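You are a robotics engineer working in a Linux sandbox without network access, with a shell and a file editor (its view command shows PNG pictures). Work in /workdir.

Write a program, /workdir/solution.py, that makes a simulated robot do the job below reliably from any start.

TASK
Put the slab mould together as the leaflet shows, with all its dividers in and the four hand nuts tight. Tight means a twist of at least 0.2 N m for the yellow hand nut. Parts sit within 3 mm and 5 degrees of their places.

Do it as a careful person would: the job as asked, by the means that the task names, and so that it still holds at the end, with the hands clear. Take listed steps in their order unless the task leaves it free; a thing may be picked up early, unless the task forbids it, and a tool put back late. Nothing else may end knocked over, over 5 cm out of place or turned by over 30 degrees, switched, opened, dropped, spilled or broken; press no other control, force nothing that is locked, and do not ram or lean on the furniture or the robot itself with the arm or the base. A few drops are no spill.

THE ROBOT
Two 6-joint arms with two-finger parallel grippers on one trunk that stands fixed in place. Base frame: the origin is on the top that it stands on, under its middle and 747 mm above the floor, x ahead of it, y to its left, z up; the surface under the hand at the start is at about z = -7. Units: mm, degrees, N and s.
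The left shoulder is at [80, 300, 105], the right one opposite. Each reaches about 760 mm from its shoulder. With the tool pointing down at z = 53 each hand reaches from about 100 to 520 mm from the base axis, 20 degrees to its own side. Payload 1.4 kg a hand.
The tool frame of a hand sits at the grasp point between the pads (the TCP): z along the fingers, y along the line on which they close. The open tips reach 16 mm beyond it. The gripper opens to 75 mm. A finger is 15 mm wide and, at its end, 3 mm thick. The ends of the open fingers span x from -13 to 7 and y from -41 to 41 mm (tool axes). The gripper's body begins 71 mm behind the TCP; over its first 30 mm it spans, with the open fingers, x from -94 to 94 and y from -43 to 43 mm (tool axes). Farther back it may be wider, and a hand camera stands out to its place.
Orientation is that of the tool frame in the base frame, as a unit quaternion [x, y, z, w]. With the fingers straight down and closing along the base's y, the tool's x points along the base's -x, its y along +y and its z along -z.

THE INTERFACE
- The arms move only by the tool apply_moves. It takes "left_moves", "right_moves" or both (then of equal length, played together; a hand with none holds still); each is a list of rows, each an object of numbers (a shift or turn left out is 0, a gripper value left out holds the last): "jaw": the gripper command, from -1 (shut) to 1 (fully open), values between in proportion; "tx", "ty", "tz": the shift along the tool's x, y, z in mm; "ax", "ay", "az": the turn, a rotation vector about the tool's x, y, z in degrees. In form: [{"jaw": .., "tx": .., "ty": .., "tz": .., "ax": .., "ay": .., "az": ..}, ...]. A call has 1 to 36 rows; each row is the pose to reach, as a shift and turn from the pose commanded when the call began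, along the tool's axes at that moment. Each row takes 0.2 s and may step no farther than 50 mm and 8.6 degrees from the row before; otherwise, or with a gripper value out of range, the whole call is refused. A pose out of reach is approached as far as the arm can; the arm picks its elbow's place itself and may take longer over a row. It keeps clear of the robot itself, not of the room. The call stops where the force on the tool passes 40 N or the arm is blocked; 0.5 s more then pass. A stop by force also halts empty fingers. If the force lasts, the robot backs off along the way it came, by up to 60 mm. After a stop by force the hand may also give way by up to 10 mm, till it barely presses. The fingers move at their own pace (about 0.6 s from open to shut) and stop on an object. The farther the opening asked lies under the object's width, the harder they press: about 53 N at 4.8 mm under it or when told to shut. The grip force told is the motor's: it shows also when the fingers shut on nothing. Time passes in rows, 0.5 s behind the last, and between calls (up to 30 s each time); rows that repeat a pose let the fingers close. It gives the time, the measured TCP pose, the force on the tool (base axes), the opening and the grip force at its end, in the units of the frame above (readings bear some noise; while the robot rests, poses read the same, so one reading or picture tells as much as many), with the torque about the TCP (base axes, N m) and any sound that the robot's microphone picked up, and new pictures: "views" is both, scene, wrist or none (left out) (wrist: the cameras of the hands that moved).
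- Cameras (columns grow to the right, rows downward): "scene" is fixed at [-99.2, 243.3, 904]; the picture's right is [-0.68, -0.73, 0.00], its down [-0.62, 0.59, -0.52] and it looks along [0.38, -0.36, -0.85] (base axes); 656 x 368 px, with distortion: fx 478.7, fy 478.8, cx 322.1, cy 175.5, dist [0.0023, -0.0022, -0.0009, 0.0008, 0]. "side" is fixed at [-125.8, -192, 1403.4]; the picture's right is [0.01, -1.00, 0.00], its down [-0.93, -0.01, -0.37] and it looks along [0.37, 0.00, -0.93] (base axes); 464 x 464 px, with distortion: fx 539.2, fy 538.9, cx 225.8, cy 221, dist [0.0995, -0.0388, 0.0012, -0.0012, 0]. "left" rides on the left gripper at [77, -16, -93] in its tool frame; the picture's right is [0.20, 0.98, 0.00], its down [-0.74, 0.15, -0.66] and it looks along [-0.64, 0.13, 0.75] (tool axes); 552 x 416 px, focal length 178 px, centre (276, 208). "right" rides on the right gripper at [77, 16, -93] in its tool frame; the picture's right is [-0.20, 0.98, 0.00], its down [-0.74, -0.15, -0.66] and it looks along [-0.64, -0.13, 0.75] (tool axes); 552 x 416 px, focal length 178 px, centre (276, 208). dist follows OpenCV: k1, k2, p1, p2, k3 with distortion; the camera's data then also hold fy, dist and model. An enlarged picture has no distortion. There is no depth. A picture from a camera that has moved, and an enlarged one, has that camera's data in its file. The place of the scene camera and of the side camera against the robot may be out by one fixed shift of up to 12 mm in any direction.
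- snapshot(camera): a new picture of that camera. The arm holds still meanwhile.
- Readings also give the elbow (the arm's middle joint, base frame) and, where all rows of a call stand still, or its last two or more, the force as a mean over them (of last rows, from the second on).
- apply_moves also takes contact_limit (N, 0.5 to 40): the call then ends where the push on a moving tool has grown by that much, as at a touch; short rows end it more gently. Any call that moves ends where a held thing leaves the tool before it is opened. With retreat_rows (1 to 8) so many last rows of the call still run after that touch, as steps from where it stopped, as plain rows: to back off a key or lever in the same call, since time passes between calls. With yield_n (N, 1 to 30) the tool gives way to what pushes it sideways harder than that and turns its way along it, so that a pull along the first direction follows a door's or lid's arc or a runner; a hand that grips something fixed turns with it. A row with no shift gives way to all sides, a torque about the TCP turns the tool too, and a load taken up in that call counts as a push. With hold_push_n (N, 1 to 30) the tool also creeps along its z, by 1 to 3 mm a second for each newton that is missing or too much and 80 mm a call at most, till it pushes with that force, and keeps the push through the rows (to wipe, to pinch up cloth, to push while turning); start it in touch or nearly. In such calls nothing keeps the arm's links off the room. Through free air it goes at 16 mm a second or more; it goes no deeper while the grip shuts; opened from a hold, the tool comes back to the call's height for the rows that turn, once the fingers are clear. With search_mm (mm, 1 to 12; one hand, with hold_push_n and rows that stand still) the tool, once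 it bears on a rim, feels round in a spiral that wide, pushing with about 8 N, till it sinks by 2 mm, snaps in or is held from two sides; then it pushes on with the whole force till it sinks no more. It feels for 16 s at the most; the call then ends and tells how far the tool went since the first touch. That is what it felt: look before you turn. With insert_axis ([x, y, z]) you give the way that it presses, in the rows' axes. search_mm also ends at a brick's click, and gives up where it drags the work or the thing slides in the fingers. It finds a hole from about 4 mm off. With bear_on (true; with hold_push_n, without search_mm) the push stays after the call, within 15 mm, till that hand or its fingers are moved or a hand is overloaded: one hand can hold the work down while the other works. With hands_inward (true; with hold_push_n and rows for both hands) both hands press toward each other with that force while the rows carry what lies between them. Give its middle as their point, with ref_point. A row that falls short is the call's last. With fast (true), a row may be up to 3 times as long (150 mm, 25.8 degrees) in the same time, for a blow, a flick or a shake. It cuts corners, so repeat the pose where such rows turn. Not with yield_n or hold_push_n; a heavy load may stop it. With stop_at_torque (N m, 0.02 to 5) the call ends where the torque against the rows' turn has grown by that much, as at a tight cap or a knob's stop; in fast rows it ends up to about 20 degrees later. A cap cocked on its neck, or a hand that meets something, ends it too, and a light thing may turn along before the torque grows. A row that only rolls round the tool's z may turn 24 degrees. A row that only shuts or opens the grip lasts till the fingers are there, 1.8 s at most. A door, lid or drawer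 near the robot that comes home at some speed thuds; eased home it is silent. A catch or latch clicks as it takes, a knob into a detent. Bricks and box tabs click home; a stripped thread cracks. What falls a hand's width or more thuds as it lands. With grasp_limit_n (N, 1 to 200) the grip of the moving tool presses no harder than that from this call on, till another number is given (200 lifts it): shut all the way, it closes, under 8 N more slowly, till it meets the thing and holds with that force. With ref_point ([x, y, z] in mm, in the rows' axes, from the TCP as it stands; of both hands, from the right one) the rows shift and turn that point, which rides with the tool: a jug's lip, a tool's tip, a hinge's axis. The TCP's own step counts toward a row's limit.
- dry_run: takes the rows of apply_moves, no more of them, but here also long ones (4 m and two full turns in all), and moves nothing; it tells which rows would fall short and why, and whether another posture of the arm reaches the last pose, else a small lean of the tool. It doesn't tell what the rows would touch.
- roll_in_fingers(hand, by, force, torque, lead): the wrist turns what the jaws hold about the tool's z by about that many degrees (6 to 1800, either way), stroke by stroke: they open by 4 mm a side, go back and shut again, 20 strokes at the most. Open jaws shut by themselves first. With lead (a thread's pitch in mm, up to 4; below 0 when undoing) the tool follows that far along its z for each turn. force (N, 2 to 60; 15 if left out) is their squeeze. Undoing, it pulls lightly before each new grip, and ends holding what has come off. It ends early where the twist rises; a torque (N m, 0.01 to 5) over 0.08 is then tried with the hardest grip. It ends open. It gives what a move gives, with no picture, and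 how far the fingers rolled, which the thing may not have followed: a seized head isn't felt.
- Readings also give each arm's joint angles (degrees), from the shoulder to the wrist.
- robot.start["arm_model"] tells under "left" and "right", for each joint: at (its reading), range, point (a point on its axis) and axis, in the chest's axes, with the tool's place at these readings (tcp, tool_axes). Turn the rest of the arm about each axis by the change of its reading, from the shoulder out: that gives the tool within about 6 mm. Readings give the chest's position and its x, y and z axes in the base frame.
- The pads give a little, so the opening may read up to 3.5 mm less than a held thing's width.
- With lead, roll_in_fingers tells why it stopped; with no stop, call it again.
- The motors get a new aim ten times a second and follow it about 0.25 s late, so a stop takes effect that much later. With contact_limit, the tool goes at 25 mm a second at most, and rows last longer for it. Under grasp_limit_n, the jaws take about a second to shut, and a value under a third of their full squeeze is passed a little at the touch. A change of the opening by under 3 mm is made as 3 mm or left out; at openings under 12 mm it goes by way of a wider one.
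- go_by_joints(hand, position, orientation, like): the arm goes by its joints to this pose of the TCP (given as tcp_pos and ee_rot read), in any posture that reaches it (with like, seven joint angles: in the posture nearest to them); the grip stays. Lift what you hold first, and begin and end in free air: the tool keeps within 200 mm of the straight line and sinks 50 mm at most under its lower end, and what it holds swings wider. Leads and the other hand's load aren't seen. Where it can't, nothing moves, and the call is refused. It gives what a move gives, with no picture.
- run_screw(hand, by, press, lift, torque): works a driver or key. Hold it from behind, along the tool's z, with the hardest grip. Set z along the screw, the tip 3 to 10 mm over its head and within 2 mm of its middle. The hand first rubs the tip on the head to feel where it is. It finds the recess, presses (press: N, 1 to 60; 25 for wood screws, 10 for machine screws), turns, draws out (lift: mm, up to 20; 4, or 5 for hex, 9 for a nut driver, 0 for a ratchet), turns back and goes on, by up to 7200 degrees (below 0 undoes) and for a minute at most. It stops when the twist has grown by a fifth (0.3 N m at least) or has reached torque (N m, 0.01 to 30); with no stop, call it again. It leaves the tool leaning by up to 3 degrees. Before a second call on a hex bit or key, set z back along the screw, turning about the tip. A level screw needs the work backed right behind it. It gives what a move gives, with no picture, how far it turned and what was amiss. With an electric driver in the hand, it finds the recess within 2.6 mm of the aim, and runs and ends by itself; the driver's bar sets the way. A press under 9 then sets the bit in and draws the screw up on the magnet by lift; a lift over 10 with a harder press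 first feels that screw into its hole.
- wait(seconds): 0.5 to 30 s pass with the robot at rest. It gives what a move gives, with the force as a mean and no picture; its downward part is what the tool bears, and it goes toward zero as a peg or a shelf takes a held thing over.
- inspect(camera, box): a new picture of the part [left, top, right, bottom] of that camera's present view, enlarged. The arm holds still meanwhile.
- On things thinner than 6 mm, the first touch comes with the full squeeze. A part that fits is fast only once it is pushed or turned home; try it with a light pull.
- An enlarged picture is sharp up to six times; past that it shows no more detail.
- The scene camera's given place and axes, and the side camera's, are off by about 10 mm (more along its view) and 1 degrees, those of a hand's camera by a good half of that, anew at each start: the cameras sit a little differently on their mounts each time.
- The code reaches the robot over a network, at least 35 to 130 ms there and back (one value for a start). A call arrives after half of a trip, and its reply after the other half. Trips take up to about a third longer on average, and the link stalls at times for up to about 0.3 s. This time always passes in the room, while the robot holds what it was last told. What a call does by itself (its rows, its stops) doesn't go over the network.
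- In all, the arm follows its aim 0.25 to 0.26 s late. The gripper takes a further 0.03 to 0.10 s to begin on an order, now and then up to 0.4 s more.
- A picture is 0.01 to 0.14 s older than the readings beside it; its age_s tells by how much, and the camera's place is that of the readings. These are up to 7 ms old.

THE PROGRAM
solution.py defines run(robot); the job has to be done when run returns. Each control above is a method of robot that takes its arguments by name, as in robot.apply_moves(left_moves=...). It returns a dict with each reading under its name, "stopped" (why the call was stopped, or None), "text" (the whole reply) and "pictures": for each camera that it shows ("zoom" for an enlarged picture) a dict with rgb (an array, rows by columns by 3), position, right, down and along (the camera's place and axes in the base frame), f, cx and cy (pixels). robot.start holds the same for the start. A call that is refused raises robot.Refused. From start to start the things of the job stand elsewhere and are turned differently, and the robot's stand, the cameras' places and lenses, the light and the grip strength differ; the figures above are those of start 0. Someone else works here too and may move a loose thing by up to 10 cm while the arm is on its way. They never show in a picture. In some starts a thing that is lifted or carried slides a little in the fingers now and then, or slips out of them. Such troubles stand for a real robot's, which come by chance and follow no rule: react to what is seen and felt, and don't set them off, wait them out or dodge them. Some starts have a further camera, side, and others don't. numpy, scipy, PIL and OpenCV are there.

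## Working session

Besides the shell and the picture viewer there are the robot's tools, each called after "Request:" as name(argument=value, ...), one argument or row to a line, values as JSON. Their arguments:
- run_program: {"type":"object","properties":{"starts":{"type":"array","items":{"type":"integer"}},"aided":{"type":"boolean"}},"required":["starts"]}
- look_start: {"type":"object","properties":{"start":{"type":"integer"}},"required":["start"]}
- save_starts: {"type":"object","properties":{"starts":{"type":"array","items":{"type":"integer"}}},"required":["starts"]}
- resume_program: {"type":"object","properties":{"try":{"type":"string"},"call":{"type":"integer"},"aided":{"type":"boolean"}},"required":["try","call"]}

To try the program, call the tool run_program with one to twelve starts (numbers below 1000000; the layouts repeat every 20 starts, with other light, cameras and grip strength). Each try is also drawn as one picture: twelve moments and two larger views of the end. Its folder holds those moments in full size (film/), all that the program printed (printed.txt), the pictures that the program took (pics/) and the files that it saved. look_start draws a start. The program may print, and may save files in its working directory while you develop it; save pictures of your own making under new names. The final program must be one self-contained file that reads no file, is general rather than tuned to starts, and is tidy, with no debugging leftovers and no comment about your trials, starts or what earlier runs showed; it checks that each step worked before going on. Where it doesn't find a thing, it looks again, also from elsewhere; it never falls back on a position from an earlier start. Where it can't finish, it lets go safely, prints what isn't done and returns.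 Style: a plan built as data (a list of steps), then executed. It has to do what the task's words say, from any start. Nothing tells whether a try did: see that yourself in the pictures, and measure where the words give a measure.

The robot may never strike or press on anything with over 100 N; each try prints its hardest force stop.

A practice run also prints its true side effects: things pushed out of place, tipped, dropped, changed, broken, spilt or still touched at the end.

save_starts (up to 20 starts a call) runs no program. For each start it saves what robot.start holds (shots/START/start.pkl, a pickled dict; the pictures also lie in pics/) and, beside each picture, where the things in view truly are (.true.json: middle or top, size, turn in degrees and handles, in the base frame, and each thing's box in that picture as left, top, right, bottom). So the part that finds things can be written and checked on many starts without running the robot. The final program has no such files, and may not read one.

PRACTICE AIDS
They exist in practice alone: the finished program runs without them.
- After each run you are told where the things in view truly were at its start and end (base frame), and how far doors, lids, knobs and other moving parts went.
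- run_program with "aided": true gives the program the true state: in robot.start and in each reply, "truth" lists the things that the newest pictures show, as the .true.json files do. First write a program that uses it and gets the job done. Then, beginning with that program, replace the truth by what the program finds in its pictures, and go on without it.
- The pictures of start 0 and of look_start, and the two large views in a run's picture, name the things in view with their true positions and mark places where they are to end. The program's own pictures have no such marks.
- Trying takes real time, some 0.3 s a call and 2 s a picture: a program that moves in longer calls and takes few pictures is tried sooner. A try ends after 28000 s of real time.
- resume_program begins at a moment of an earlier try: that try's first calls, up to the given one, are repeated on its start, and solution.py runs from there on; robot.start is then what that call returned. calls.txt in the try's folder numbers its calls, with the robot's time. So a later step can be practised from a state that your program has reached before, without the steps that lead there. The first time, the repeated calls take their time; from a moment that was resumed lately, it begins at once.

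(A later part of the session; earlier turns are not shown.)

View /workdir/tmp/a.png

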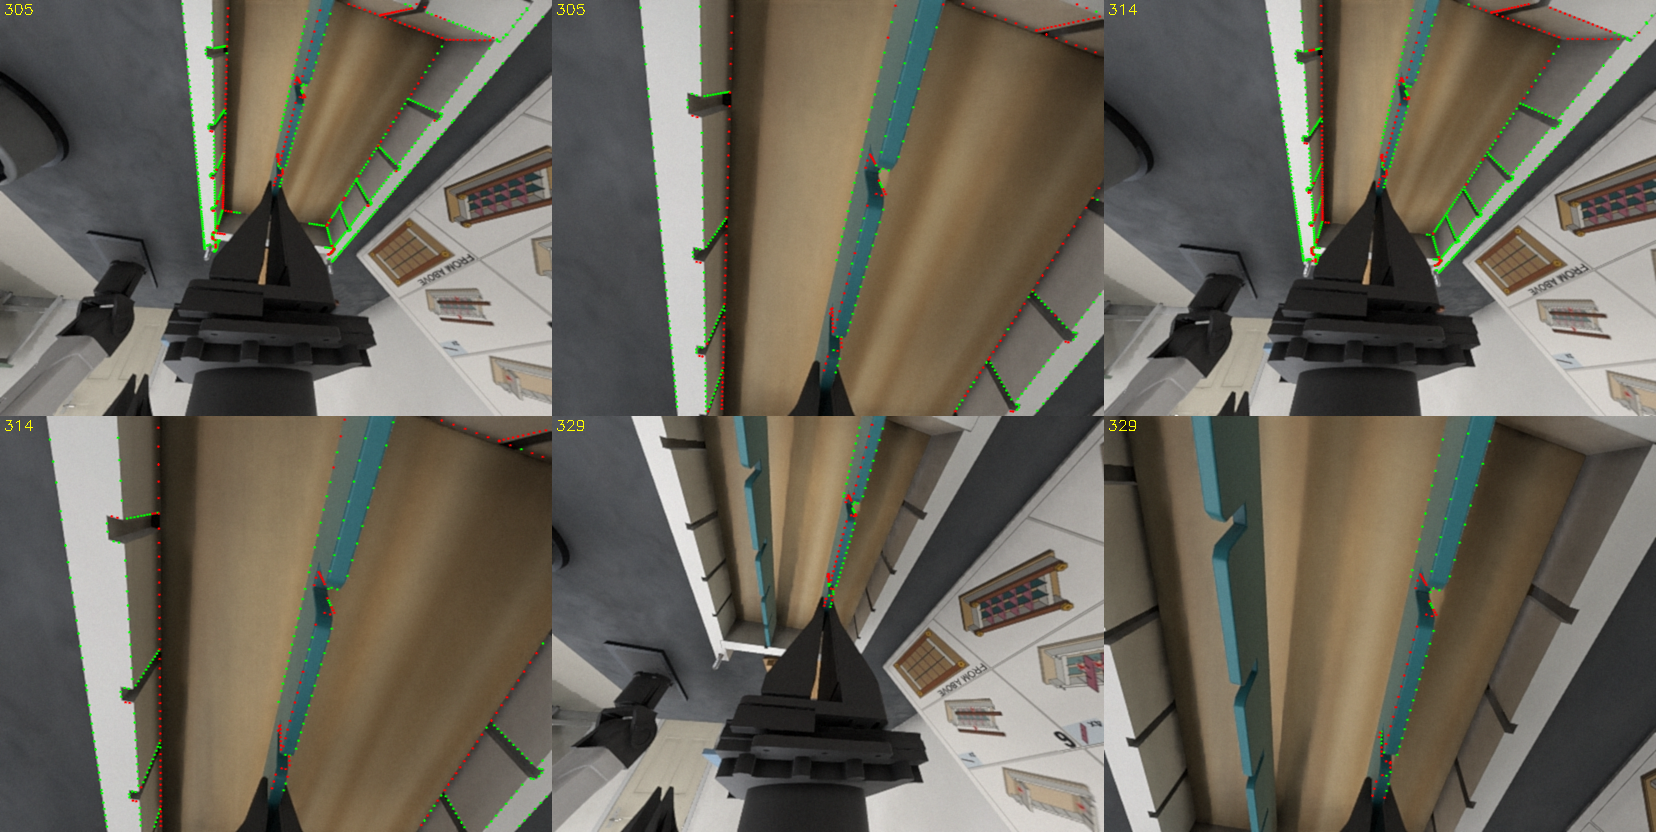

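```bash
cd /workdir && wc -l src/* dev/* && cat src/a_head.py src/b_shapes.py src/c_vision.py
```

```text
    80 src/a_head.py
   135 src/b_shapes.py
   175 src/c_vision.py
   337 src/d_arm.py
   173 src/e_survey.py
   209 src/f_detect.py
   176 src/g_plan.py
   143 src/h_bench.py
   170 src/i_handle.py
    38 dev/arm0.py
     5 dev/build.py
    23 dev/det.py
    66 dev/geo2.py
    31 dev/geo_base.py
    65 dev/kin0.py
    10 dev/m.py
    20 dev/m1.py
     6 dev/m2.py
    11 dev/mont.py
    23 dev/pl.py
    26 dev/plan.py
    49 dev/rec.py
    12 dev/sh.py
     8 dev/t.py
    84 dev/u.py
    92 dev/vis0.py
  2167 total
"""Put the slab mould together: walls, dividers, clamp bars and hand nuts, in the leaflet's order."""
import copy
import functools
import itertools
from collections import namedtuple

import cv2
import numpy as np
from scipy import ndimage
from scipy.spatial.transform import Rotation

inv = np.linalg.inv
norm = np.linalg.norm


class Trouble(Exception):
    """A step did not work out; the plan may try it again."""


# ---------------------------------------------------------------- rigid motions (mm, degrees)

def rot(vector):
    return cv2.Rodrigues(np.radians(np.asarray(vector, float)))[0]


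def rotvec(R):
    return Rotation.from_matrix(R[:3, :3]).as_rotvec(degrees=True)


def pose(R=None, p=(0, 0, 0)):
    T = np.eye(4)
    if R is not None:
        T[:3, :3] = R
    T[:3, 3] = p
    return T


def shift(x=0.0, y=0.0, z=0.0):
    return pose(p=(x, y, z))


def turn(x=0.0, y=0.0, z=0.0):
    return pose(rot((x, y, z)))


def twist(d):
    return pose(rot(d[3:6]), d[:3])


def untwist(T):
    return np.r_[T[:3, 3], rotvec(T)]


def apply(T, points):
    return np.asarray(points, float) @ T[:3, :3].T + T[:3, 3]


def adjoint(T):
    """Carries a small twist from frame T into the frame in which T is given."""
    A = np.zeros((6, 6))
    A[:3, :3] = A[3:, 3:] = T[:3, :3]
    A[:3, 3:] = np.radians(np.cross(T[:3, 3], T[:3, :3].T).T)
    return A


def spread(*sigmas):
    return np.diag(np.square(np.asarray(sigmas, float)))


def carried(T, cov):
    A = adjoint(T)
    return A @ cov @ A.T


def yaw_of(T):
    return np.degrees(np.arctan2(T[1, 0], T[0, 0]))


def wrap(angle, period=360.0):
    return (angle + period / 2) % period - period / 2


# ---------------------------------------------------------------- the parts

class Shape:
    """A union of boxes, with sample points along its convex edges.

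    Each sample has a point, a tangent and the normals of the two faces that meet there.
    A shape without a material only hides things and stands in the way.
    """

    def __init__(self, material, boxes, holes=(), step=4.0):
        self.material = material
        self.boxes = np.sort(np.array(boxes, float), axis=2)
        self.low, self.high = self.boxes[:, :, 0].min(0), self.boxes[:, :, 1].max(0)
        samples = list(self._box_edges(step)) if material else []
        for x, y, z, radius in holes:
            for a in np.radians(np.arange(0, 360, 22.5)):
                out = np.array([np.cos(a), np.sin(a), 0])
                samples.append(((x, y, z) + radius * out, (-out[1], out[0], 0), (0, 0, 1), -out))
        self.samples = np.array(samples, float)

    def _box_edges(self, step):
        cuts = [np.unique(self.boxes[:, a].round(6)) for a in range(3)]
        cells = np.stack(np.meshgrid(*[(c[1:] + c[:-1]) / 2 for c in cuts], indexing="ij"), -1)[..., None, :]
        solid = np.pad(((cells > self.boxes[:, :, 0]) & (cells < self.boxes[:, :, 1])).all(-1).any(-1), 1)
        axes = np.eye(3)
        for a, b, c in ((0, 1, 2), (1, 2, 0), (2, 0, 1)):
            turned = solid.transpose(a, b, c)
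            for i, j, k in np.ndindex(len(cuts[a]) - 1, len(cuts[b]), len(cuts[c])):
                around = turned[i + 1, j:j + 2, k:k + 2]
                if around.sum() != 1:
                    continue
                u, v = np.argwhere(around)[0]
                start, end = cuts[a][i:i + 2]
                count = max(2, round((end - start) / step))
                for t in np.linspace(start, end, count + 2)[1:-1]:
                    point = t * axes[a] + cuts[b][j] * axes[b] + cuts[c][k] * axes[c]
                    yield point, axes[a], (1 - 2 * u) * axes[b], (1 - 2 * v) * axes[c]

    def hides(self, eye, points):
        """Which of the points lie behind this shape, seen from the eye (all in its own frame)."""
        ray = points - eye
        ray = 1 / np.where(np.abs(ray) < 1e-9, 1e-9, ray)

        def crossed(low, high, rays):
            a, b = (low - eye) * rays, (high - eye) * rays
            enter, leave = np.minimum(a, b).max(-1), np.maximum(a, b).min(-1)
            return (enter < leave) & (enter < 1) & (leave > 0)

        hit = crossed(self.low, self.high, ray)
        if len(self.boxes) > 1:
            hit[hit] = crossed(self.boxes[:, :, 0], self.boxes[:, :, 1], ray[hit, None]).any(1)
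        return hit


def strip(material, length, thickness, height, cuts=(), holes=(), step=4.0):
    """A bar along x, standing on z = 0. A cut (middle, width, y span, z span) says what is left at +-middle."""
    whole = [(-thickness / 2, thickness / 2), (0, height)]
    boxes, x = [], -length / 2
    for middle, width, *left in sorted((s * c[0], *c[1:]) for c in cuts for s in (1, -1)):
        boxes += [[(x, middle - width / 2), *whole], [(middle - width / 2, middle + width / 2), *left]]
        x = middle + width / 2
    return Shape(material, boxes + [[(x, length / 2), *whole]], holes, step)


# Heights are counted from the table; the mould's frame has x along its long walls.
PLATE_TOP, GROOVE_FLOOR, STUD_TOP, RACK_FLOOR, RACK_TOP = 17.0, 9.0, 77.5, 7.5, 24.0
WALL_TOP = GROOVE_FLOOR + 48
BAR_TOP = WALL_TOP + 12
LEAFLET_HALF = 215.0
STUDS = [(x, y) for x in (139, -139) for y in (86.5, -86.5)]


def plate_shape():
    top = (GROOVE_FLOOR, PLATE_TOP)
    boxes = [[(-162, 162), (-106, 106), (0, GROOVE_FLOOR)], [(-107.5, 107.5), (-78.5, 78.5), top]]
    for s in (1, -1):
        boxes += [[(s * 123.5, s * 151.5), (-78.5, 78.5), top], [(s * 151.5, s * 162), (-94.5, 94.5), top],
                  [(-162, 162), (s * 94.5, s * 106), top]]
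    return Shape("wood", boxes)


def nut_shape():
    """A six-lobed knob with a lobe on its x axis."""
    shape = Shape("yellow", [[(-10.5, 10.5), (-4, 4), (0, 13)], [(-7.8, 7.8), (-10.5, 10.5), (0, 13)]], [(0, 0, 13, 3.1)])
    a = np.radians(np.arange(0, 360, 5))
    rim = (12.55 + 1.22 * np.cos(6 * a))[:, None] * np.c_[np.cos(a), np.sin(a), 0 * a]
    along = np.roll(rim, -1, 0) - np.roll(rim, 1, 0)
    along /= norm(along, axis=1, keepdims=True)
    up = np.tile((0.0, 0.0, 1.0), (len(a), 1))
    out = np.cross(along, up)
    shape.samples = np.concatenate([shape.samples[-16:], np.stack([rim + 13 * up, along, up, out], 1),
                                    np.stack([rim, along, -up, out], 1)[::2]])
    shape.low, shape.high = np.array([-13.7, -12.5, 0]), np.array([13.7, 12.5, 13])
    return shape


def hand_boxes(opening, side):
    """The fingers, the gripper's body and its camera, in the tool's frame."""
    boxes = [[(-94, 12), (-46, 46), (-101, -63)], [(-78, -10), (-34, 34), (-200, -101)]]
    for s in (1, -1):
        for back, thickness, span in ((-14, 4, (2, 16)), (-24, 6, (-10, 2)), (-33, 11, (-22, -10)),
                                      (-42, 16, (-34, -22)), (-54, 22, (-48, -34)), (-80, 23, (-71, -48))):
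            boxes.append([(back, 8.5), sorted((s * opening / 2, s * (opening / 2 + thickness))), span])
    return np.array(boxes + [[(68, 96), (-16 * side - 16, -16 * side + 16), (-112, -80)]], float)


PLATE = plate_shape()
STUD_SET = Shape(None, [[(x - 3.3, x + 3.3), (y - 3.3, y + 3.3), (GROOVE_FLOOR, STUD_TOP)] for x, y in STUDS])
LONG_WALL = strip("white", 302, 15, 48, [(x, w, (-7.5, 3.5), (0, 48)) for x, w in ((22, 5), (66, 5), (115.5, 16))],
                  [(x, 0, 48, 3.8) for x in (139, -139)])
SHORT_WALL = strip("white", 164, 15, 48, [(27, 5, (-7.5, 3.5), (0, 48))], step=3)
LONG_DIVIDER = strip("teal", 222, 4, 40, [(x, 5, (-2, 2), (0, 19.5)) for x in (22, 66)], step=3)
SHORT_DIVIDER = strip("pink", 164, 4, 40, [(27, 5, (-2, 2), (20.5, 40))], step=3)
CLAMP_BAR = strip("rust", 302, 22, 12, holes=[(x, 0, 12, 3.8) for x in (139, -139)])
NUT = nut_shape()

# seats: where such parts belong in the mould; entry: the height at which they begin to go in;
# levels: what they may stand on while loose; period: the turn after which they look the same;
# holds: where along them the fingers may take them; tips: how high above their foot the fingertips then are.
Kind = namedtuple("Kind", "name shape seats entry levels period holds tips")
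KINDS = {kind.name: kind for kind in (
    Kind("long wall", LONG_WALL, [turn(z=a) @ shift(0, -86.5, GROOVE_FLOOR) for a in (0, 180)],
         STUD_TOP, (0, RACK_FLOOR), 360, (0, 44, -44), 25),
    Kind("short wall", SHORT_WALL, [turn(z=a) @ shift(0, -115.5, GROOVE_FLOOR) for a in (90, -90)],
         WALL_TOP, (0, RACK_FLOOR), 360, (0, 45), 25),
    Kind("long divider", LONG_DIVIDER, [shift(0, y, PLATE_TOP) for y in (27, -27)],
         WALL_TOP, (RACK_FLOOR,), 180, (0, 44, -44), 21),
    Kind("short divider", SHORT_DIVIDER, [shift(x, 0, PLATE_TOP) @ turn(z=90) for x in (22, -22, 66, -66)],
         WALL_TOP, (RACK_FLOOR,), 180, (2, -3, -50), 22),
    Kind("clamp bar", CLAMP_BAR, [shift(0, y, WALL_TOP) for y in (86.5, -86.5)],
         STUD_TOP, (0,), 180, (70,), 1.5),
    Kind("hand nut", NUT, [shift(x, y, BAR_TOP) for x, y in STUDS], STUD_TOP, (0,), 60, (0,), 1.5),
)}


# ---------------------------------------------------------------- pictures and edge fitting

GREY = np.array([0.30, 0.59, 0.11])
# For each material, the mix of red, green and blue in which it outshines what lies around it.
CONTRAST = {
    "wood": (1.0, 0.1, -1.0),
    "white": (-0.2, 0.2, 1.0),
    "teal": (-1.0, 0.5, 0.5),
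    "pink": (0.7, -1.4, 0.7),
    "rust": (1.2, -1.5, 0.3),
    "yellow": (0.0, 1.0, -1.0),
    "black": (-0.4, -0.4, -0.2),
}

Body = namedtuple("Body", "shape pose")
Fit = namedtuple("Fit", "pose cov support count")


class View:
    """A picture, with the pose of its camera in the frame in which things are to be fitted."""

    def __init__(self, picture):
        self.rgb = np.array(picture["rgb"], np.float32)
        self.f = float(picture["f"])
        self.centre = np.array([picture["cx"], picture["cy"]], float) - 0.5
        self.size = np.array(self.rgb.shape[1::-1])
        u, _, vt = np.linalg.svd(np.array([picture[k] for k in ("right", "down", "along")], float).T)
        self.pose = pose(u @ vt, picture["position"])
        self.screens = []

    def pixels(self, points):
        """Pixels of points given in the camera's frame."""
        return points[..., :2] / np.maximum(points[..., 2:], 1.0) * self.f + self.centre

    def project(self, points):
        return self.pixels(apply(inv(self.pose), points))

    def shows(self, pixels, margin=3):
        return ((pixels >= margin) & (pixels <= self.size - 1 - margin)).all(-1)

    def rays(self, pixels):
        flat = (np.asarray(pixels, float) - self.centre) / self.f
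        return np.concatenate([flat, np.ones_like(flat[..., :1])], -1) @ self.pose[:3, :3].T

    def on_level(self, pixels, z):
        rays = self.rays(pixels)
        return self.pose[:3, 3] + rays * (z - self.pose[2, 3]) / np.minimum(rays[..., 2:], -1e-3)

    def colours(self, pixels):
        grid = np.asarray(pixels, np.float32)
        taken = cv2.remap(self.rgb, grid.reshape(len(grid), -1, 2), None, cv2.INTER_LINEAR,
                          borderMode=cv2.BORDER_REPLICATE)
        return taken.reshape(grid.shape[:-1] + (3,))


def unhidden(eye, points, bodies):
    free = np.ones(len(points), bool)
    for body in bodies:
        back = inv(body.pose)
        free[free] = ~body.shape.hides(apply(back, eye), apply(back, points[free]))
    return free


class Edges:
    """The visible edge samples of some bodies in one view, and the picture's profile across each."""

    def __init__(self, view, bodies, X, stride=1):
        self.view = view
        self.to_camera = inv(view.pose)
        C = self.to_camera @ X
        eye = inv(C)[:3, 3]
        samples = np.concatenate([b.shape.samples[::stride] @ b.pose[:3, :3].T for b in bodies])
        owner = np.concatenate([np.full(len(b.shape.samples[::stride]), i) for i, b in enumerate(bodies)])
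        samples[:, 0] += np.array([b.pose[:3, 3] for b in bodies])[owner]
        sight = eye - samples[:, 0]
        facing = np.einsum("nij,nj->ni", samples[:, 2:], sight / norm(sight, axis=1, keepdims=True))
        local = apply(C, samples[:, 0])
        keep = (local[:, 2] > 15) & view.shows(view.pixels(local)) & (facing.max(1) > 0.1)
        lifted = samples[keep, 0] + 0.03 * (samples[keep, 2] + samples[keep, 3])
        screens = [Body(s.shape, inv(X) @ s.pose) for s in view.screens]
        keep[keep] = unhidden(eye, lifted, screens + list(bodies))
        samples, facing, local, owner = samples[keep], facing[keep], local[keep], owner[keep]

        pixels = view.pixels(local)
        along = view.pixels(local + 0.1 * samples[:, 1] @ C[:3, :3].T) - pixels
        along /= norm(along, axis=1, keepdims=True) + 1e-12
        across = along[:, ::-1] * (1, -1)
        # Where both faces show, the upper one is the brighter; on an outline the part outshines its ground.
        crease = facing.min(1) > 0.04
        height = samples[:, 2:, 2]
        bright = np.where(crease, height.argmax(1), facing.argmax(1))
        inward = -samples[np.arange(len(samples)), 3 - bright]
        side = ((view.pixels(local + 0.1 * inward @ C[:3, :3].T) - pixels) * across).sum(1)
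        usable = ~crease | (height.max(1) > 0.7)
        mix = np.where(crease[:, None], GREY, np.array([CONTRAST[b.shape.material] for b in bodies])[owner])
        self.points, self.owner, self.mix = samples[usable, 0], owner[usable], mix[usable]
        self.pixels, self.along = pixels[usable], along[usable]
        self.across = (across * np.where(side < 0, -1, 1)[:, None])[usable]

    def offsets(self, X):
        """How far each sample moves across its edge under pose X, and the slope of that by a twist."""
        C = self.to_camera @ X
        local = apply(C, self.points)
        moved = ((self.view.pixels(local) - self.pixels) * self.across).sum(1)
        depth = np.maximum(local[:, 2:], 1.0)
        slope = np.c_[self.across, -(self.across * local[:, :2] / depth).sum(1)] * self.view.f / depth @ C[:3, :3]
        return moved, np.c_[slope, np.radians(np.cross(self.points, slope))]

    def candidates(self, reach, count=4):
        """The places and strengths of the best steps of the right sign across each sample."""
        steps = np.arange(-reach - 2, reach + 2.1, 0.5)
        grid = (self.pixels[:, None, None] + self.across[:, None, None] * steps[:, None]
                + self.along[:, None, None] * np.array([-1.0, 0.0, 1.0])[:, None, None])
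        profile = self.view.colours(grid).mean(1)
        rise = (profile[:, 4:] + profile[:, 3:-1] - profile[:, 1:-3] - profile[:, :-4]) / 3
        signed = np.einsum("nkc,nc->nk", rise, self.mix)[:, 1:-1]
        size = norm(rise, axis=2)
        before, at, after = size[:, :-2], size[:, 1:-1], size[:, 2:]
        peak = (at >= before) & (at > after) & (signed > 1.5) & (at > 5) & self.view.shows(grid[:, 1, 3:-3], 1)
        strength = np.where(peak, signed / (np.abs(signed) + 4), 0)
        place = steps[3:-3] + 0.25 * (before - after) / np.minimum(before - 2 * at + after, -1e-6)
        best = np.argsort(-strength, axis=1)[:, :count]
        strength = np.take_along_axis(strength, best, 1)
        return np.where(strength > 0, np.take_along_axis(place, best, 1), 1e3), strength


def nearest_steps(places, strengths, moved, width):
    """Residual and robust weight of the step that suits each sample best."""
    gap = places - moved[..., None]
    weight = strengths / (1 + (gap / width) ** 2) ** 2
    best = weight.argmax(-1)[..., None]
    return np.take_along_axis(gap, best, -1)[..., 0], np.take_along_axis(weight, best, -1)[..., 0]


def search_pose(view, bodies, X, cov, tries=60):
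    """Many guesses round X slide onto the picture's edges; the best supported one wins."""
    edges = Edges(view, bodies, X, stride=1 + sum(len(b.shape.samples) for b in bodies) // 900)
    if len(edges.points) < 8:
        return X
    J = edges.offsets(X)[1]
    sigma = np.percentile(np.sqrt(np.einsum("ni,ij,nj->n", J, cov, J)), 80)
    places, strengths = edges.candidates(int(np.clip(3 * sigma, 4, 45)), 5)
    stiffness = inv(cov)
    d = np.random.default_rng(0).normal(size=(tries, 6)) @ np.linalg.cholesky(cov).T * 1.2
    d[0] = 0
    for width in np.geomspace(max(2.0, 0.9 * sigma), 1.5, 8):
        gap, weight = nearest_steps(places, strengths, d @ J.T, width)
        weight = weight / width ** 2
        H = (weight[:, None] * J.T) @ J + stiffness
        d = d + np.linalg.solve(H, ((weight * gap) @ J - d @ stiffness)[..., None])[..., 0]
    score = nearest_steps(places, strengths, d @ J.T, 1.5)[1].sum(1) - 0.3 * ((d @ stiffness) * d).sum(1)
    return X @ twist(d[score.argmax()])


def fit_pose(views, bodies, guess, cov, search=True):
    """The pose that lays the bodies' edges on those in the views, starting from an uncertain guess."""
    X = guess
    if search:
        X = search_pose(views[0], bodies, X, cov)
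        X = search_pose(views[0], bodies, X, cov / 4, tries=20)
    H = stiffness = inv(cov)
    for reach, widths in ((5, (3.0, 2.0, 1.5)), (3, (1.5, 1.0, 1.0))):
        sets = [e for e in (Edges(v, bodies, X) for v in views) if len(e.points)]
        if not sets:
            return Fit(guess, cov, 0.0, 0)
        places, strengths = map(np.concatenate, zip(*[e.candidates(reach, 2) for e in sets]))
        for width in widths:
            moved, J = map(np.concatenate, zip(*[e.offsets(X) for e in sets]))
            gap, weight = nearest_steps(places, strengths, moved, width)
            H = J.T @ (J * weight[:, None]) + stiffness
            X = X @ twist(np.linalg.solve(H, J.T @ (weight * gap) - stiffness @ untwist(inv(guess) @ X)))
    found = np.abs(gap) < 0.8
    return Fit(X, inv(H), float(found.mean()), int(found.sum()))
```

```bash
cd /workdir && cat src/d_arm.py src/e_survey.py
```

```text
# ---------------------------------------------------------------- the arms

SIDES = {"left": 1, "right": -1}
UPPER_ARM, FOREARM, WRIST, HAND = 264.0, (-60.0, 0.0, 245.0), 74.0, np.array([44.0, 0.0, 166.2])
JOINT_LOW = np.array([-135.0, -45.0, 20.0, -86.0, 8.0, -116.0])
JOINT_HIGH = np.array([135.0, 110.0, 168.0, 86.5, 172.0, 116.0])
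# Swings of the joints that die away, so that friction leaves the arm close to its aim.
DITHER = np.outer([0.55, -0.47, 0.39, -0.31, 0.23, -0.15, 0.08, 0.0], [1, 1, -1, 1, 1, 1])
BACKLASH = 0.11
ROW_MM, ROW_DEGREES, MOST_ROWS = 35.0, 8.0, 36
AHEAD = (138, 0, 414, 208)
FINGERTIPS = (172, 110, 380, 267)
TIP_CORNER, TIP_OUTSIDE = (5.0, 0.0, 14.0), 1.5


def hinge(axis, angles, offset=(0, 0, 0)):
    angles = np.radians(angles)
    T = np.zeros(np.shape(angles) + (4, 4))
    a, b = (axis + 1) % 3, (axis + 2) % 3
    T[..., axis, axis] = T[..., 3, 3] = 1
    T[..., a, a] = T[..., b, b] = np.cos(angles)
    T[..., b, a], T[..., a, b] = np.sin(angles), -np.sin(angles)
    T[..., :3, 3] = offset
    return T


def arm_root(side):
    return np.array([60.1, 300.0 * side, 105.1])


def link_frames(side, q):
    """The frames of the shoulder, the elbow, the wrist and the tool."""
    q = np.moveaxis(np.asarray(q, float), -1, 0)
    shoulder = hinge(2, -side * q[0], arm_root(side)) @ hinge(1, q[1], (20, 0, 0))
    elbow = shoulder @ hinge(1, q[2], (0, 0, UPPER_ARM))
    wrist = elbow @ hinge(1, q[3], FOREARM)
    tool = wrist @ hinge(0, -side * (q[4] - 90), (0, 0, WRIST)) @ hinge(2, -side * q[5]) @ shift(*HAND)
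    return shoulder, elbow, wrist, tool


def forward(side, q):
    return link_frames(side, q)[-1]


def backward(side, T):
    """Joint angles for tool poses; not a number where the arm is too short."""
    knuckle = T[..., :3, 3] - T[..., :3, :3] @ HAND - arm_root(side)
    heading = np.degrees(np.arctan2(knuckle[..., 1], knuckle[..., 0]))
    M = hinge(1, -180.0) @ hinge(2, -heading) @ T
    pitch = np.pi + np.arctan2(M[..., 0, 2], M[..., 2, 2])
    out = np.hypot(knuckle[..., 0], knuckle[..., 1]) - 20 - WRIST * np.sin(pitch)
    up = knuckle[..., 2] - WRIST * np.cos(pitch)
    length = norm(FOREARM)
    cosine = (out ** 2 + up ** 2 - UPPER_ARM ** 2 - length ** 2) / (2 * UPPER_ARM * length)
    bend = np.arccos(np.where(np.abs(cosine) <= 1, cosine, np.nan))
    shoulder = np.arctan2(out, up) - np.arctan2(length * np.sin(bend), UPPER_ARM + length * np.cos(bend))
    elbow = bend - np.arctan2(FOREARM[0], FOREARM[2])
    return np.degrees(np.stack([
        -side * np.radians(heading), shoulder, elbow, pitch - shoulder - elbow,
        np.pi / 2 + side * np.arcsin(np.clip(M[..., 1, 2], -1, 1)),
        -side * np.arctan2(M[..., 1, 0], M[..., 1, 1])], -1))


def sag(q):
    """What the arm's weight adds to the joint angles, unseen by the motors."""
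    upper, fore, hand, aside = np.moveaxis(np.sin(np.radians(np.concatenate(
        [np.cumsum(q[..., 1:4], -1) - (0, 13.8, 0), q[..., 4:5] - 90], -1))), -1, 0)
    return np.stack([0 * hand, 0.32 * upper + 0.19 * fore + 0.05 * hand, 0.14 * fore + 0.04 * hand,
                     0.2 * hand + 0.12 * np.tanh(12 * hand), -0.25 * aside - 0.05 * np.tanh(12 * aside), 0 * hand], -1)


def tool_pose(p, yaw=0.0, tilt=0.0, lean=0.0):
    """Fingers down, the camera looking along yaw; tilt swings the tips forward and lean to the left."""
    return hinge(2, yaw, p) @ hinge(0, lean) @ hinge(1, 180.0 - tilt)


def between(A, B, share):
    return pose(A[:3, :3] @ rot(share * rotvec(A[:3, :3].T @ B[:3, :3])), A[:3, 3] + share * (B[:3, 3] - A[:3, 3]))


class Link:
    """The robot, with its newest readings."""

    def __init__(self, robot):
        self.robot = robot
        self.readings = dict(robot.start)
        self.fixed_cameras = [c for c in ("scene", "side") if c in robot.start["pictures"]]

    def act(self, control, **arguments):
        try:
            reply = getattr(self.robot, control)(**arguments)
        except self.robot.Refused as refusal:
            raise Trouble(f"the robot refused a move: {refusal}") from None
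        self.readings.update(reply)
        return reply

    def view(self, camera, box=None):
        if box is None:
            return View(self.robot.snapshot(camera=camera)["pictures"][camera])
        return View(self.robot.inspect(camera=camera, box=[int(b) for b in box])["pictures"]["zoom"])


class Arm:
    """One arm, with a model of how its readings err that is learnt from what its camera sees.

    The errors are a twist of the arm's root, an offset for each joint and a twist of the camera's mount.
    """

    PRIOR = np.array([30, 30, 15, 1.2, 1.2, 2, 2, 2, 2, 5, 5, 5, 8, 8, 10, 0.6, 0.6, 0.6])

    def __init__(self, link, name):
        self.link, self.name, self.side = link, name, SIDES[name]
        self.aim = self.read_pose()
        self.jaw = 75.0
        self.trim = np.zeros(6)
        self.given_mount = inv(self.aim) @ link.view(name).pose
        self.errors = np.zeros(18)
        self.errors_cov = spread(*self.PRIOR)
        self.sightings = []
        self.tips = []
        self.greys = []
        self.calibrate()

    def read(self, what):
        return np.array(self.link.readings[f"{self.name}_{what}"], float)

    def read_pose(self):
        return pose(Rotation.from_quat(self.read("ee_rot")).as_matrix(), self.read("tcp_pos"))

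    def state(self):
        """The joint readings less the first joint's backlash, and what the tool's finer reading adds to them."""
        q = np.delete(self.read("joint angles"), 2)
        finer = self.read("tcp_pos") - forward(self.side, q)[:3, 3]
        q[0] -= np.clip(0.7 * (backward(self.side, self.aim)[0] - q[0]), -BACKLASH, BACKLASH)
        return np.r_[q, finer]

    def opening(self):
        return float(self.read("grip_width"))

    def model(self, state, errors):
        q = state[..., :6] + errors[6:12]
        T = forward(self.side, q + sag(q))
        if state.shape[-1] > 6:
            T[..., :3, 3] += state[..., 6:]
        return self.root(errors) @ T

    def root(self, errors):
        at = shift(*arm_root(self.side))
        return at @ twist(errors[:6]) @ inv(at)

    def mount(self, errors=None):
        return self.given_mount @ twist((self.errors if errors is None else errors)[12:])

    def tool(self, q=None):
        """Where the tool truly is, now or at these joint readings."""
        return self.model(self.state() if q is None else np.asarray(q, float), self.errors)

    def bones(self, q):
        frames = link_frames(self.side, q + self.errors[6:12])
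        return np.stack([(self.root(self.errors) @ f)[..., :3, 3] for f in frames], -2)

    def joints_for(self, T):
        q = backward(self.side, inv(self.root(self.errors)) @ T)
        return q - sag(q) - self.errors[6:12]

    def leeway(self, q):
        """Degrees to the nearest end of a joint's range; below zero where there is no such posture."""
        return np.nan_to_num(np.minimum(q - JOINT_LOW, JOINT_HIGH - q).min(-1), nan=-99.0)

    def aimed_joints(self):
        q = backward(self.side, self.aim)
        return self.state()[:6] if np.isnan(q).any() else q

    # ---- learning the errors

    def misfit(self, errors):
        usual = backward(self.side, tool_pose((380, 220 * self.side, 90)))
        parts = [errors / self.PRIOR, (self.model(usual, errors) - forward(self.side, usual))[:3, 3] / 20]
        to_camera = inv(self.mount(errors))
        for point, seen in self.tips:
            local = apply(to_camera, point)
            parts.append((local[:2] / local[2] - seen) / 0.0015)
        if self.sightings:
            states, cameras, whiteners = map(np.array, zip(*self.sightings))
            D = inv(cameras) @ self.model(states, errors) @ self.mount(errors)
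            gaps = np.c_[D[:, :3, 3], Rotation.from_matrix(D[:, :3, :3]).as_rotvec(degrees=True)]
            parts.append(np.einsum("nij,nj->ni", whiteners, gaps).ravel())
        return np.concatenate(parts)

    def calibrate(self):
        for _ in range(5):
            r = self.misfit(self.errors)
            J = np.array([self.misfit(self.errors + 0.01 * e) - r for e in np.eye(18)]).T / 0.01
            weight = np.ones(len(r))
            if len(self.sightings) > 3:
                sizes = np.square(r[-6 * len(self.sightings):].reshape(-1, 6)).sum(1)
                weight[-6 * len(self.sightings):] = np.repeat(1 / (1 + sizes / 25), 6)
            self.errors_cov = inv(J.T @ (J * weight[:, None]))
            self.errors = self.errors - self.errors_cov @ J.T @ (weight * r)

    def play(self):
        """How far backlash leaves the camera from where the model puts it, in the camera's frame."""
        return carried(inv(self.mount()), spread(0.45, 0.45, 0.45, 0.15, 0.15, 0.15))

    def camera_slopes(self, state):
        def camera(errors):
            return self.model(state, errors) @ self.mount(errors)

        back = inv(camera(self.errors))
        return np.array([untwist(back @ camera(self.errors + 0.01 * e)) for e in np.eye(18)]).T / 0.01

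    def camera_cov(self, state):
        J = self.camera_slopes(state)
        return J @ self.errors_cov @ J.T + self.play()

    def add_sighting(self, state, camera, cov):
        self.sightings.append((state, camera, np.linalg.cholesky(inv(cov + self.play())).T))
        self.calibrate()

    def sight_fingertips(self):
        """Learns the camera's place on the hand from the dark fingertips, seen against wood."""
        view = self.link.view(self.name, FINGERTIPS)
        view.pose = self.mount()
        opening = self.opening()
        points = [np.add(TIP_CORNER, (0, s * (opening / 2 + TIP_OUTSIDE), 0)) for s in (-1, 1)]
        red = cv2.GaussianBlur(view.rgb[..., 0], (0, 0), 1.0)
        warm = red - cv2.GaussianBlur(view.rgb[..., 2], (0, 0), 1.0)
        dark = (red < 0.62 * np.percentile(red, 80)) & (warm < 0.45 * np.percentile(warm, 80))
        labels, _ = ndimage.label(ndimage.binary_opening(dark, iterations=2))
        found = []
        for point in points:
            expected = view.project(point)
            onward = view.project(point + (0, 0, 1)) - expected
            near = np.argwhere(labels > 0)[:, ::-1]
            near = near[norm(near - expected, axis=1) < 85]
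            if len(near) < 300:
                return False
            names = labels[near[:, 1], near[:, 0]]
            finger = near[names == np.bincount(names).argmax()]
            reach = finger @ onward / norm(onward)
            found.append(finger[reach > reach.max() - 3].mean(0))
        span, expected = found[1] - found[0], view.project(points[1]) - view.project(points[0])
        if abs(norm(span) / norm(expected) - 1) > 0.15 or span @ expected < 0.999 * norm(span) * norm(expected):
            return False
        self.tips += [(point, (pixel - view.centre) / view.f) for point, pixel in zip(points, found)]
        self.calibrate()
        return True

    # ---- looking

    def look(self, *boxes):
        """The whole picture of the hand's camera and enlarged parts of it, placed in the room."""
        views = [self.link.view(self.name, box) for box in (None, *boxes)]
        for view in views:
            view.state, view.opening = self.state(), self.opening()
            view.cast = np.median(self.greys, axis=0) if self.greys else np.ones(3)
            view.rgb /= view.cast
            self.place_view(view)
        return views

    def place_view(self, view, camera=None):
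        view.pose = self.tool(view.state) @ self.mount() if camera is None else camera
        view.cov = self.camera_cov(view.state)
        margin = 1.0 if self.tips else 9.0
        fingers = Shape(None, hand_boxes(view.opening, self.side)[:-1] + (-margin, margin))
        view.screens = [Body(fingers, view.pose @ inv(self.mount()))]

    # ---- moving

    def send(self, aims, **options):
        """Plays poses, given as the robot reads them, one to a row. Tells why it stopped early, if it did."""
        for first in range(0, len(aims), MOST_ROWS):
            batch = aims[first:first + MOST_ROWS]
            rows = [dict(zip(("tx", "ty", "tz", "ax", "ay", "az"), untwist(inv(self.aim) @ T).tolist()),
                         jaw=self.jaw / 37.5 - 1) for T in batch]
            reply = self.link.act("apply_moves", **{f"{self.name}_moves": rows}, **options)
            self.aim = batch[-1]
            if reply["stopped"] or "out of reach" in reply["text"]:
                self.aim = self.read_pose()
                return reply["stopped"] or "out of reach"
        return None

    def steps(self, postures, mm=ROW_MM, degrees=ROW_DEGREES):
        """Postures, a row apart, along straight lines in joint space through the given ones."""
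        way = []
        for a, b in zip(postures, postures[1:]):
            fine = forward(self.side, np.linspace(a, b, 21))
            moves = inv(fine[:-1]) @ fine[1:]
            angles = np.degrees(Rotation.from_matrix(moves[:, :3, :3]).magnitude())
            count = int(20 * max(norm(moves[:, :3, 3], axis=1).max() / mm, angles.max() / degrees)) + 1
            way += list(np.linspace(a, b, count + 1)[1:])
        return np.array(way)

    def follow(self, postures, **options):
        postures = np.array(postures)
        if (self.leeway(postures) < -3).any():
            raise Trouble(f"the {self.name} arm can't reach there")
        stop = self.send(forward(self.side, np.clip(postures, JOINT_LOW - 1, JOINT_HIGH + 1)), **options)
        if stop:
            raise Trouble(stop)

    def swing(self, *postures):
        self.trim = np.zeros(6)
        way = self.steps([self.aimed_joints(), *postures])
        self.follow([*np.clip(way, JOINT_LOW, JOINT_HIGH), way[-1]])

    def line(self, *goals, mm=12.0):
        """Postures that take the aim along straight lines through true tool poses."""
        way, start = [], self.tool(self.aimed_joints() - self.trim)
        for goal in goals:
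            step = untwist(inv(start) @ goal)
            count = int(max(norm(step[:3]) / mm, norm(step[3:]) / 6.0)) + 1
            way += [between(start, goal, (i + 1) / count) for i in range(count)]
            start = goal
        return self.joints_for(np.array(way)) + self.trim

    def slide(self, *goals, mm=12.0):
        self.follow(self.line(*goals, mm=mm))

    def settle(self, goal, within=0.6, tries=3):
        """Brings the tool itself to a pose, trimming the aim against its load. Gives the distance left."""
        for attempt in range(tries):
            way = self.line(goal, mm=8)
            self.follow([*way, *(way[-1] + DITHER)])
            self.trim += (self.joints_for(goal) - self.joints_for(self.tool())) * (0.8 if attempt == 0 else 0.5)
            self.trim = np.clip(self.trim, -2, 2)
            off = untwist(inv(goal) @ self.tool())
            if norm(off) < within:
                break
        return norm(off)

    def grip(self, opening, **options):
        self.jaw = float(opening)
        self.send([self.aim] * 2, **options)
        return self.opening()


# ---------------------------------------------------------------- finding the plate and learning the arms

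TABLE_TINT = np.array([0.97, 1.0, 1.03])


class Grid:
    """Square cells over the table; the first index runs along x."""

    def __init__(self, cell, low=(-40, -920), high=(780, 920)):
        self.cell, self.low = cell, np.array(low, float)
        self.xy = np.stack(np.meshgrid(*[np.arange(a, b, cell) for a, b in zip(low, high)], indexing="ij"), -1)
        self.shape = self.xy.shape[:2]

    def points(self, z):
        return np.dstack([self.xy, np.full(self.shape, z)])

    def place(self, index):
        return self.low + self.cell * np.asarray(index, float)

    def window(self, xy, radius):
        return tuple(slice(*np.maximum((c + np.array([-radius, radius])) / self.cell, 0).astype(int))
                     for c in xy[:2] - self.low)

    def paint(self, image, points, value):
        """Fills the outline of the points."""
        outline = np.round((points[:, 1::-1] - self.low[::-1]) / self.cell * 16).astype(np.int32)
        return cv2.fillConvexPoly(image, cv2.convexHull(outline), float(value), shift=4)

    def at(self, values, xy):
        index = np.clip(np.round((xy[..., :2] - self.low) / self.cell).astype(int), 0, np.subtract(self.shape, 1))
        return values[index[..., 0], index[..., 1]]


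def hue_sat_value(rgb):
    return np.moveaxis(cv2.cvtColor(np.asarray(rgb, np.float32), cv2.COLOR_RGB2HSV), -1, 0)


def plate_in(view):
    """The plate's rough pose in a fixed camera's picture: the largest patch of bright wood of its size."""
    grid = Grid(4.0, (0, -650), (700, 650))
    pixels = view.project(grid.points(PLATE_TOP))
    hue, sat, value = hue_sat_value(view.colours(pixels))
    wood = (np.abs(hue - 38) < 11) & (sat > 0.28) & view.shows(pixels)
    if wood.sum() < 500:
        return []
    wood = (wood * np.minimum(value / np.percentile(value[wood], 70), 1) ** 2).astype(np.float32)
    span = np.arange(-55, 56) * grid.cell
    patch = np.stack(np.meshgrid(span, span, [0], indexing="ij"), -1)[:, :, 0]
    found = []
    for yaw in range(0, 180, 2):
        x, y, _ = np.abs(np.moveaxis(apply(turn(z=-yaw), patch), -1, 0))
        groove = ((np.abs(y - 86.5) < 8) & (x < 151)) | ((np.abs(x - 115.5) < 8) & (y < 80))
        pattern = np.where((x < 162) & (y < 106), 1.0 - 2.5 * groove, -1.0 * ((x < 178) & (y < 122)))
        match = cv2.filter2D(wood, -1, pattern.astype(np.float32), borderType=cv2.BORDER_CONSTANT)
        found.append((match.max(), yaw, np.unravel_index(match.argmax(), grid.shape)))
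    return [shift(*grid.place(index)) @ turn(z=yaw) for _, yaw, index in sorted(found, reverse=True)[:3]]


def box_round(view, points, margin):
    pixels = view.project(points)
    return np.r_[np.maximum(pixels.min(0) - margin, 0), np.minimum(pixels.max(0) + margin, view.size)]


def corners(shape, margin=0.0):
    return np.array(list(itertools.product(*zip(shape.low - margin, shape.high + margin))))


def find_plate(link):
    fits = []
    for camera in link.fixed_cameras:
        view = link.view(camera)
        guesses = plate_in(view)
        if guesses:
            close = link.view(camera, box_round(view, apply(guesses[0], corners(PLATE)), 12))
            fits += [fit_pose([close], [Body(PLATE, np.eye(4))], guess, spread(8, 8, 0.1, 0.6, 0.6, 2))
                     for guess in guesses]
    fits = [fit for fit in fits if fit.support > 0.4]
    if not fits:
        return None
    best = max(fits, key=lambda fit: fit.support).pose
    return shift(*best[:2, 3]) @ turn(z=yaw_of(best))


def locate_camera(arm, views, bodies, frame, doubt=2.0):
    """Fits bodies of known pose to the hand's views. Gives the fit, and the camera's pose that follows from it."""
    to_frame = inv(frame) @ views[0].pose
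    fit = fit_pose(views, bodies, frame, carried(to_frame, doubt * arm.camera_cov(views[0].state)))
    return fit, frame @ inv(fit.pose) @ views[0].pose


def learn_from_plate(arm, views, plate):
    bodies = [Body(PLATE, np.eye(4))]
    for view in views:
        arm.place_view(view)
    fit, camera = locate_camera(arm, views, bodies, plate, 1.0 if len(arm.sightings) < 1 else 3.0)
    for view in views:
        arm.place_view(view, camera)
        view.screens.append(Body(STUD_SET, plate))
    fit = fit_pose(views, bodies, plate, spread(20, 20, 20, 8, 8, 8), search=False)
    if fit.support < 0.72 or fit.count < (350 if len(arm.sightings) < 2 else 200):
        return False
    to_camera = inv(camera) @ fit.pose
    arm.add_sighting(views[0].state, plate @ inv(to_camera), carried(to_camera, fit.cov))
    learn_colour_cast(arm, views[0], plate)
    return True


def learn_colour_cast(arm, view, plate):
    """Takes the table round the plate for grey."""
    ring = np.array([(x, y, 0) for x in range(-190, 191, 10) for y in range(-140, 141, 10)])
    ring = apply(plate, ring[(np.abs(ring[:, :2]) > PLATE.high[:2] + 8).any(1)])
    pixels = view.project(ring[unhidden(view.pose[:3, 3], ring, view.screens + [Body(PLATE, plate)])])
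    if view.shows(pixels).sum() > 60:
        colours = view.colours(pixels[view.shows(pixels)])
        grey = np.median(colours[colours.max(1) <= np.median(colours.max(1))], axis=0) + 1
        arm.greys.append(view.cast * grey / grey.mean() / TABLE_TINT)


def high_postures(arm, plate):
    """Many postures with the hand well above everything on the table, on the plate's side of the arm."""
    rng = np.random.default_rng(0)
    count = 6000
    places = rng.uniform((170, -220, 135), (390, 220, 200), (count, 3))
    places[:, 1] += np.clip(plate[1, 3] + 60 * arm.side, 300 * arm.side - 300, 300 * arm.side + 300)
    T = tool_pose(places, rng.uniform(-150, 150, count), rng.uniform(-8, 28, count), rng.uniform(-15, 15, count))
    q = arm.joints_for(T)
    return q[(arm.leeway(q) > 3) & (q[:, 1] > -25)]


def plate_viewpoints(arm, plate):
    """The high postures from which the hand's camera sees most of the plate."""
    q = high_postures(arm, plate)
    marks = np.c_[apply(plate, PLATE.samples[::12, 0]), np.ones(len(PLATE.samples[::12]))]
    x, y, z, _ = np.moveaxis(inv(arm.tool(q) @ arm.mount()) @ marks.T, 1, 0)
    seen = ((np.abs(x) < 1.2 * z) & (y > -1.1 * z) & (y < -0.2 * z)).mean(1)
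    best = np.argsort(-seen)[:150]
    return list(q[best[seen[best] > 0.6 * seen.max()]])


def fingertip_viewpoints(arm, plate):
    """The high postures in which the hand's camera sees the fingertips against the plate."""
    q = high_postures(arm, plate)
    T = inv(plate) @ arm.tool(q)
    eye = (T @ arm.mount())[:, :3, 3:]
    rays = (T @ np.array([(5, s * 30, z, 1) for s in (1, -1) for z in (22, -5)]).T)[:, :3] - eye
    spots = eye + rays * (PLATE_TOP - eye[:, 2:]) / np.minimum(rays[:, 2:], -1e-3)
    return q[np.argsort((np.abs(spots[:, :2]) - [[107], [78]]).max((1, 2)))[:6]]


def learn_arm(arm, plate):
    """Looks at the plate from the postures that tell most, till the arm's errors are known."""
    def sight_from(posture):
        arm.swing((arm.aimed_joints() + posture) / 2 - (0, 8, 0, 0, 0, 0), posture)
        return learn_from_plate(arm, arm.look(AHEAD), plate)

    postures = plate_viewpoints(arm, plate)
    slopes = [arm.camera_slopes(q) for q in postures]
    arm.jaw = 50.0
    for _ in range(min(24, len(postures))):
        gain = [np.linalg.slogdet(J @ arm.errors_cov @ J.T + arm.play())[1] for J in slopes]
        choice = int(np.argmax(gain)) if arm.sightings else 0
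        slopes.pop(choice)
        sight_from(postures.pop(choice))
        if len(arm.sightings) >= 10:
            break
    if len(arm.sightings) < 6:
        raise Trouble(f"the {arm.name} hand's camera did not make out the plate")
    for posture in fingertip_viewpoints(arm, plate):
        sight_from(posture)
        if arm.sight_fingertips():
            break
```

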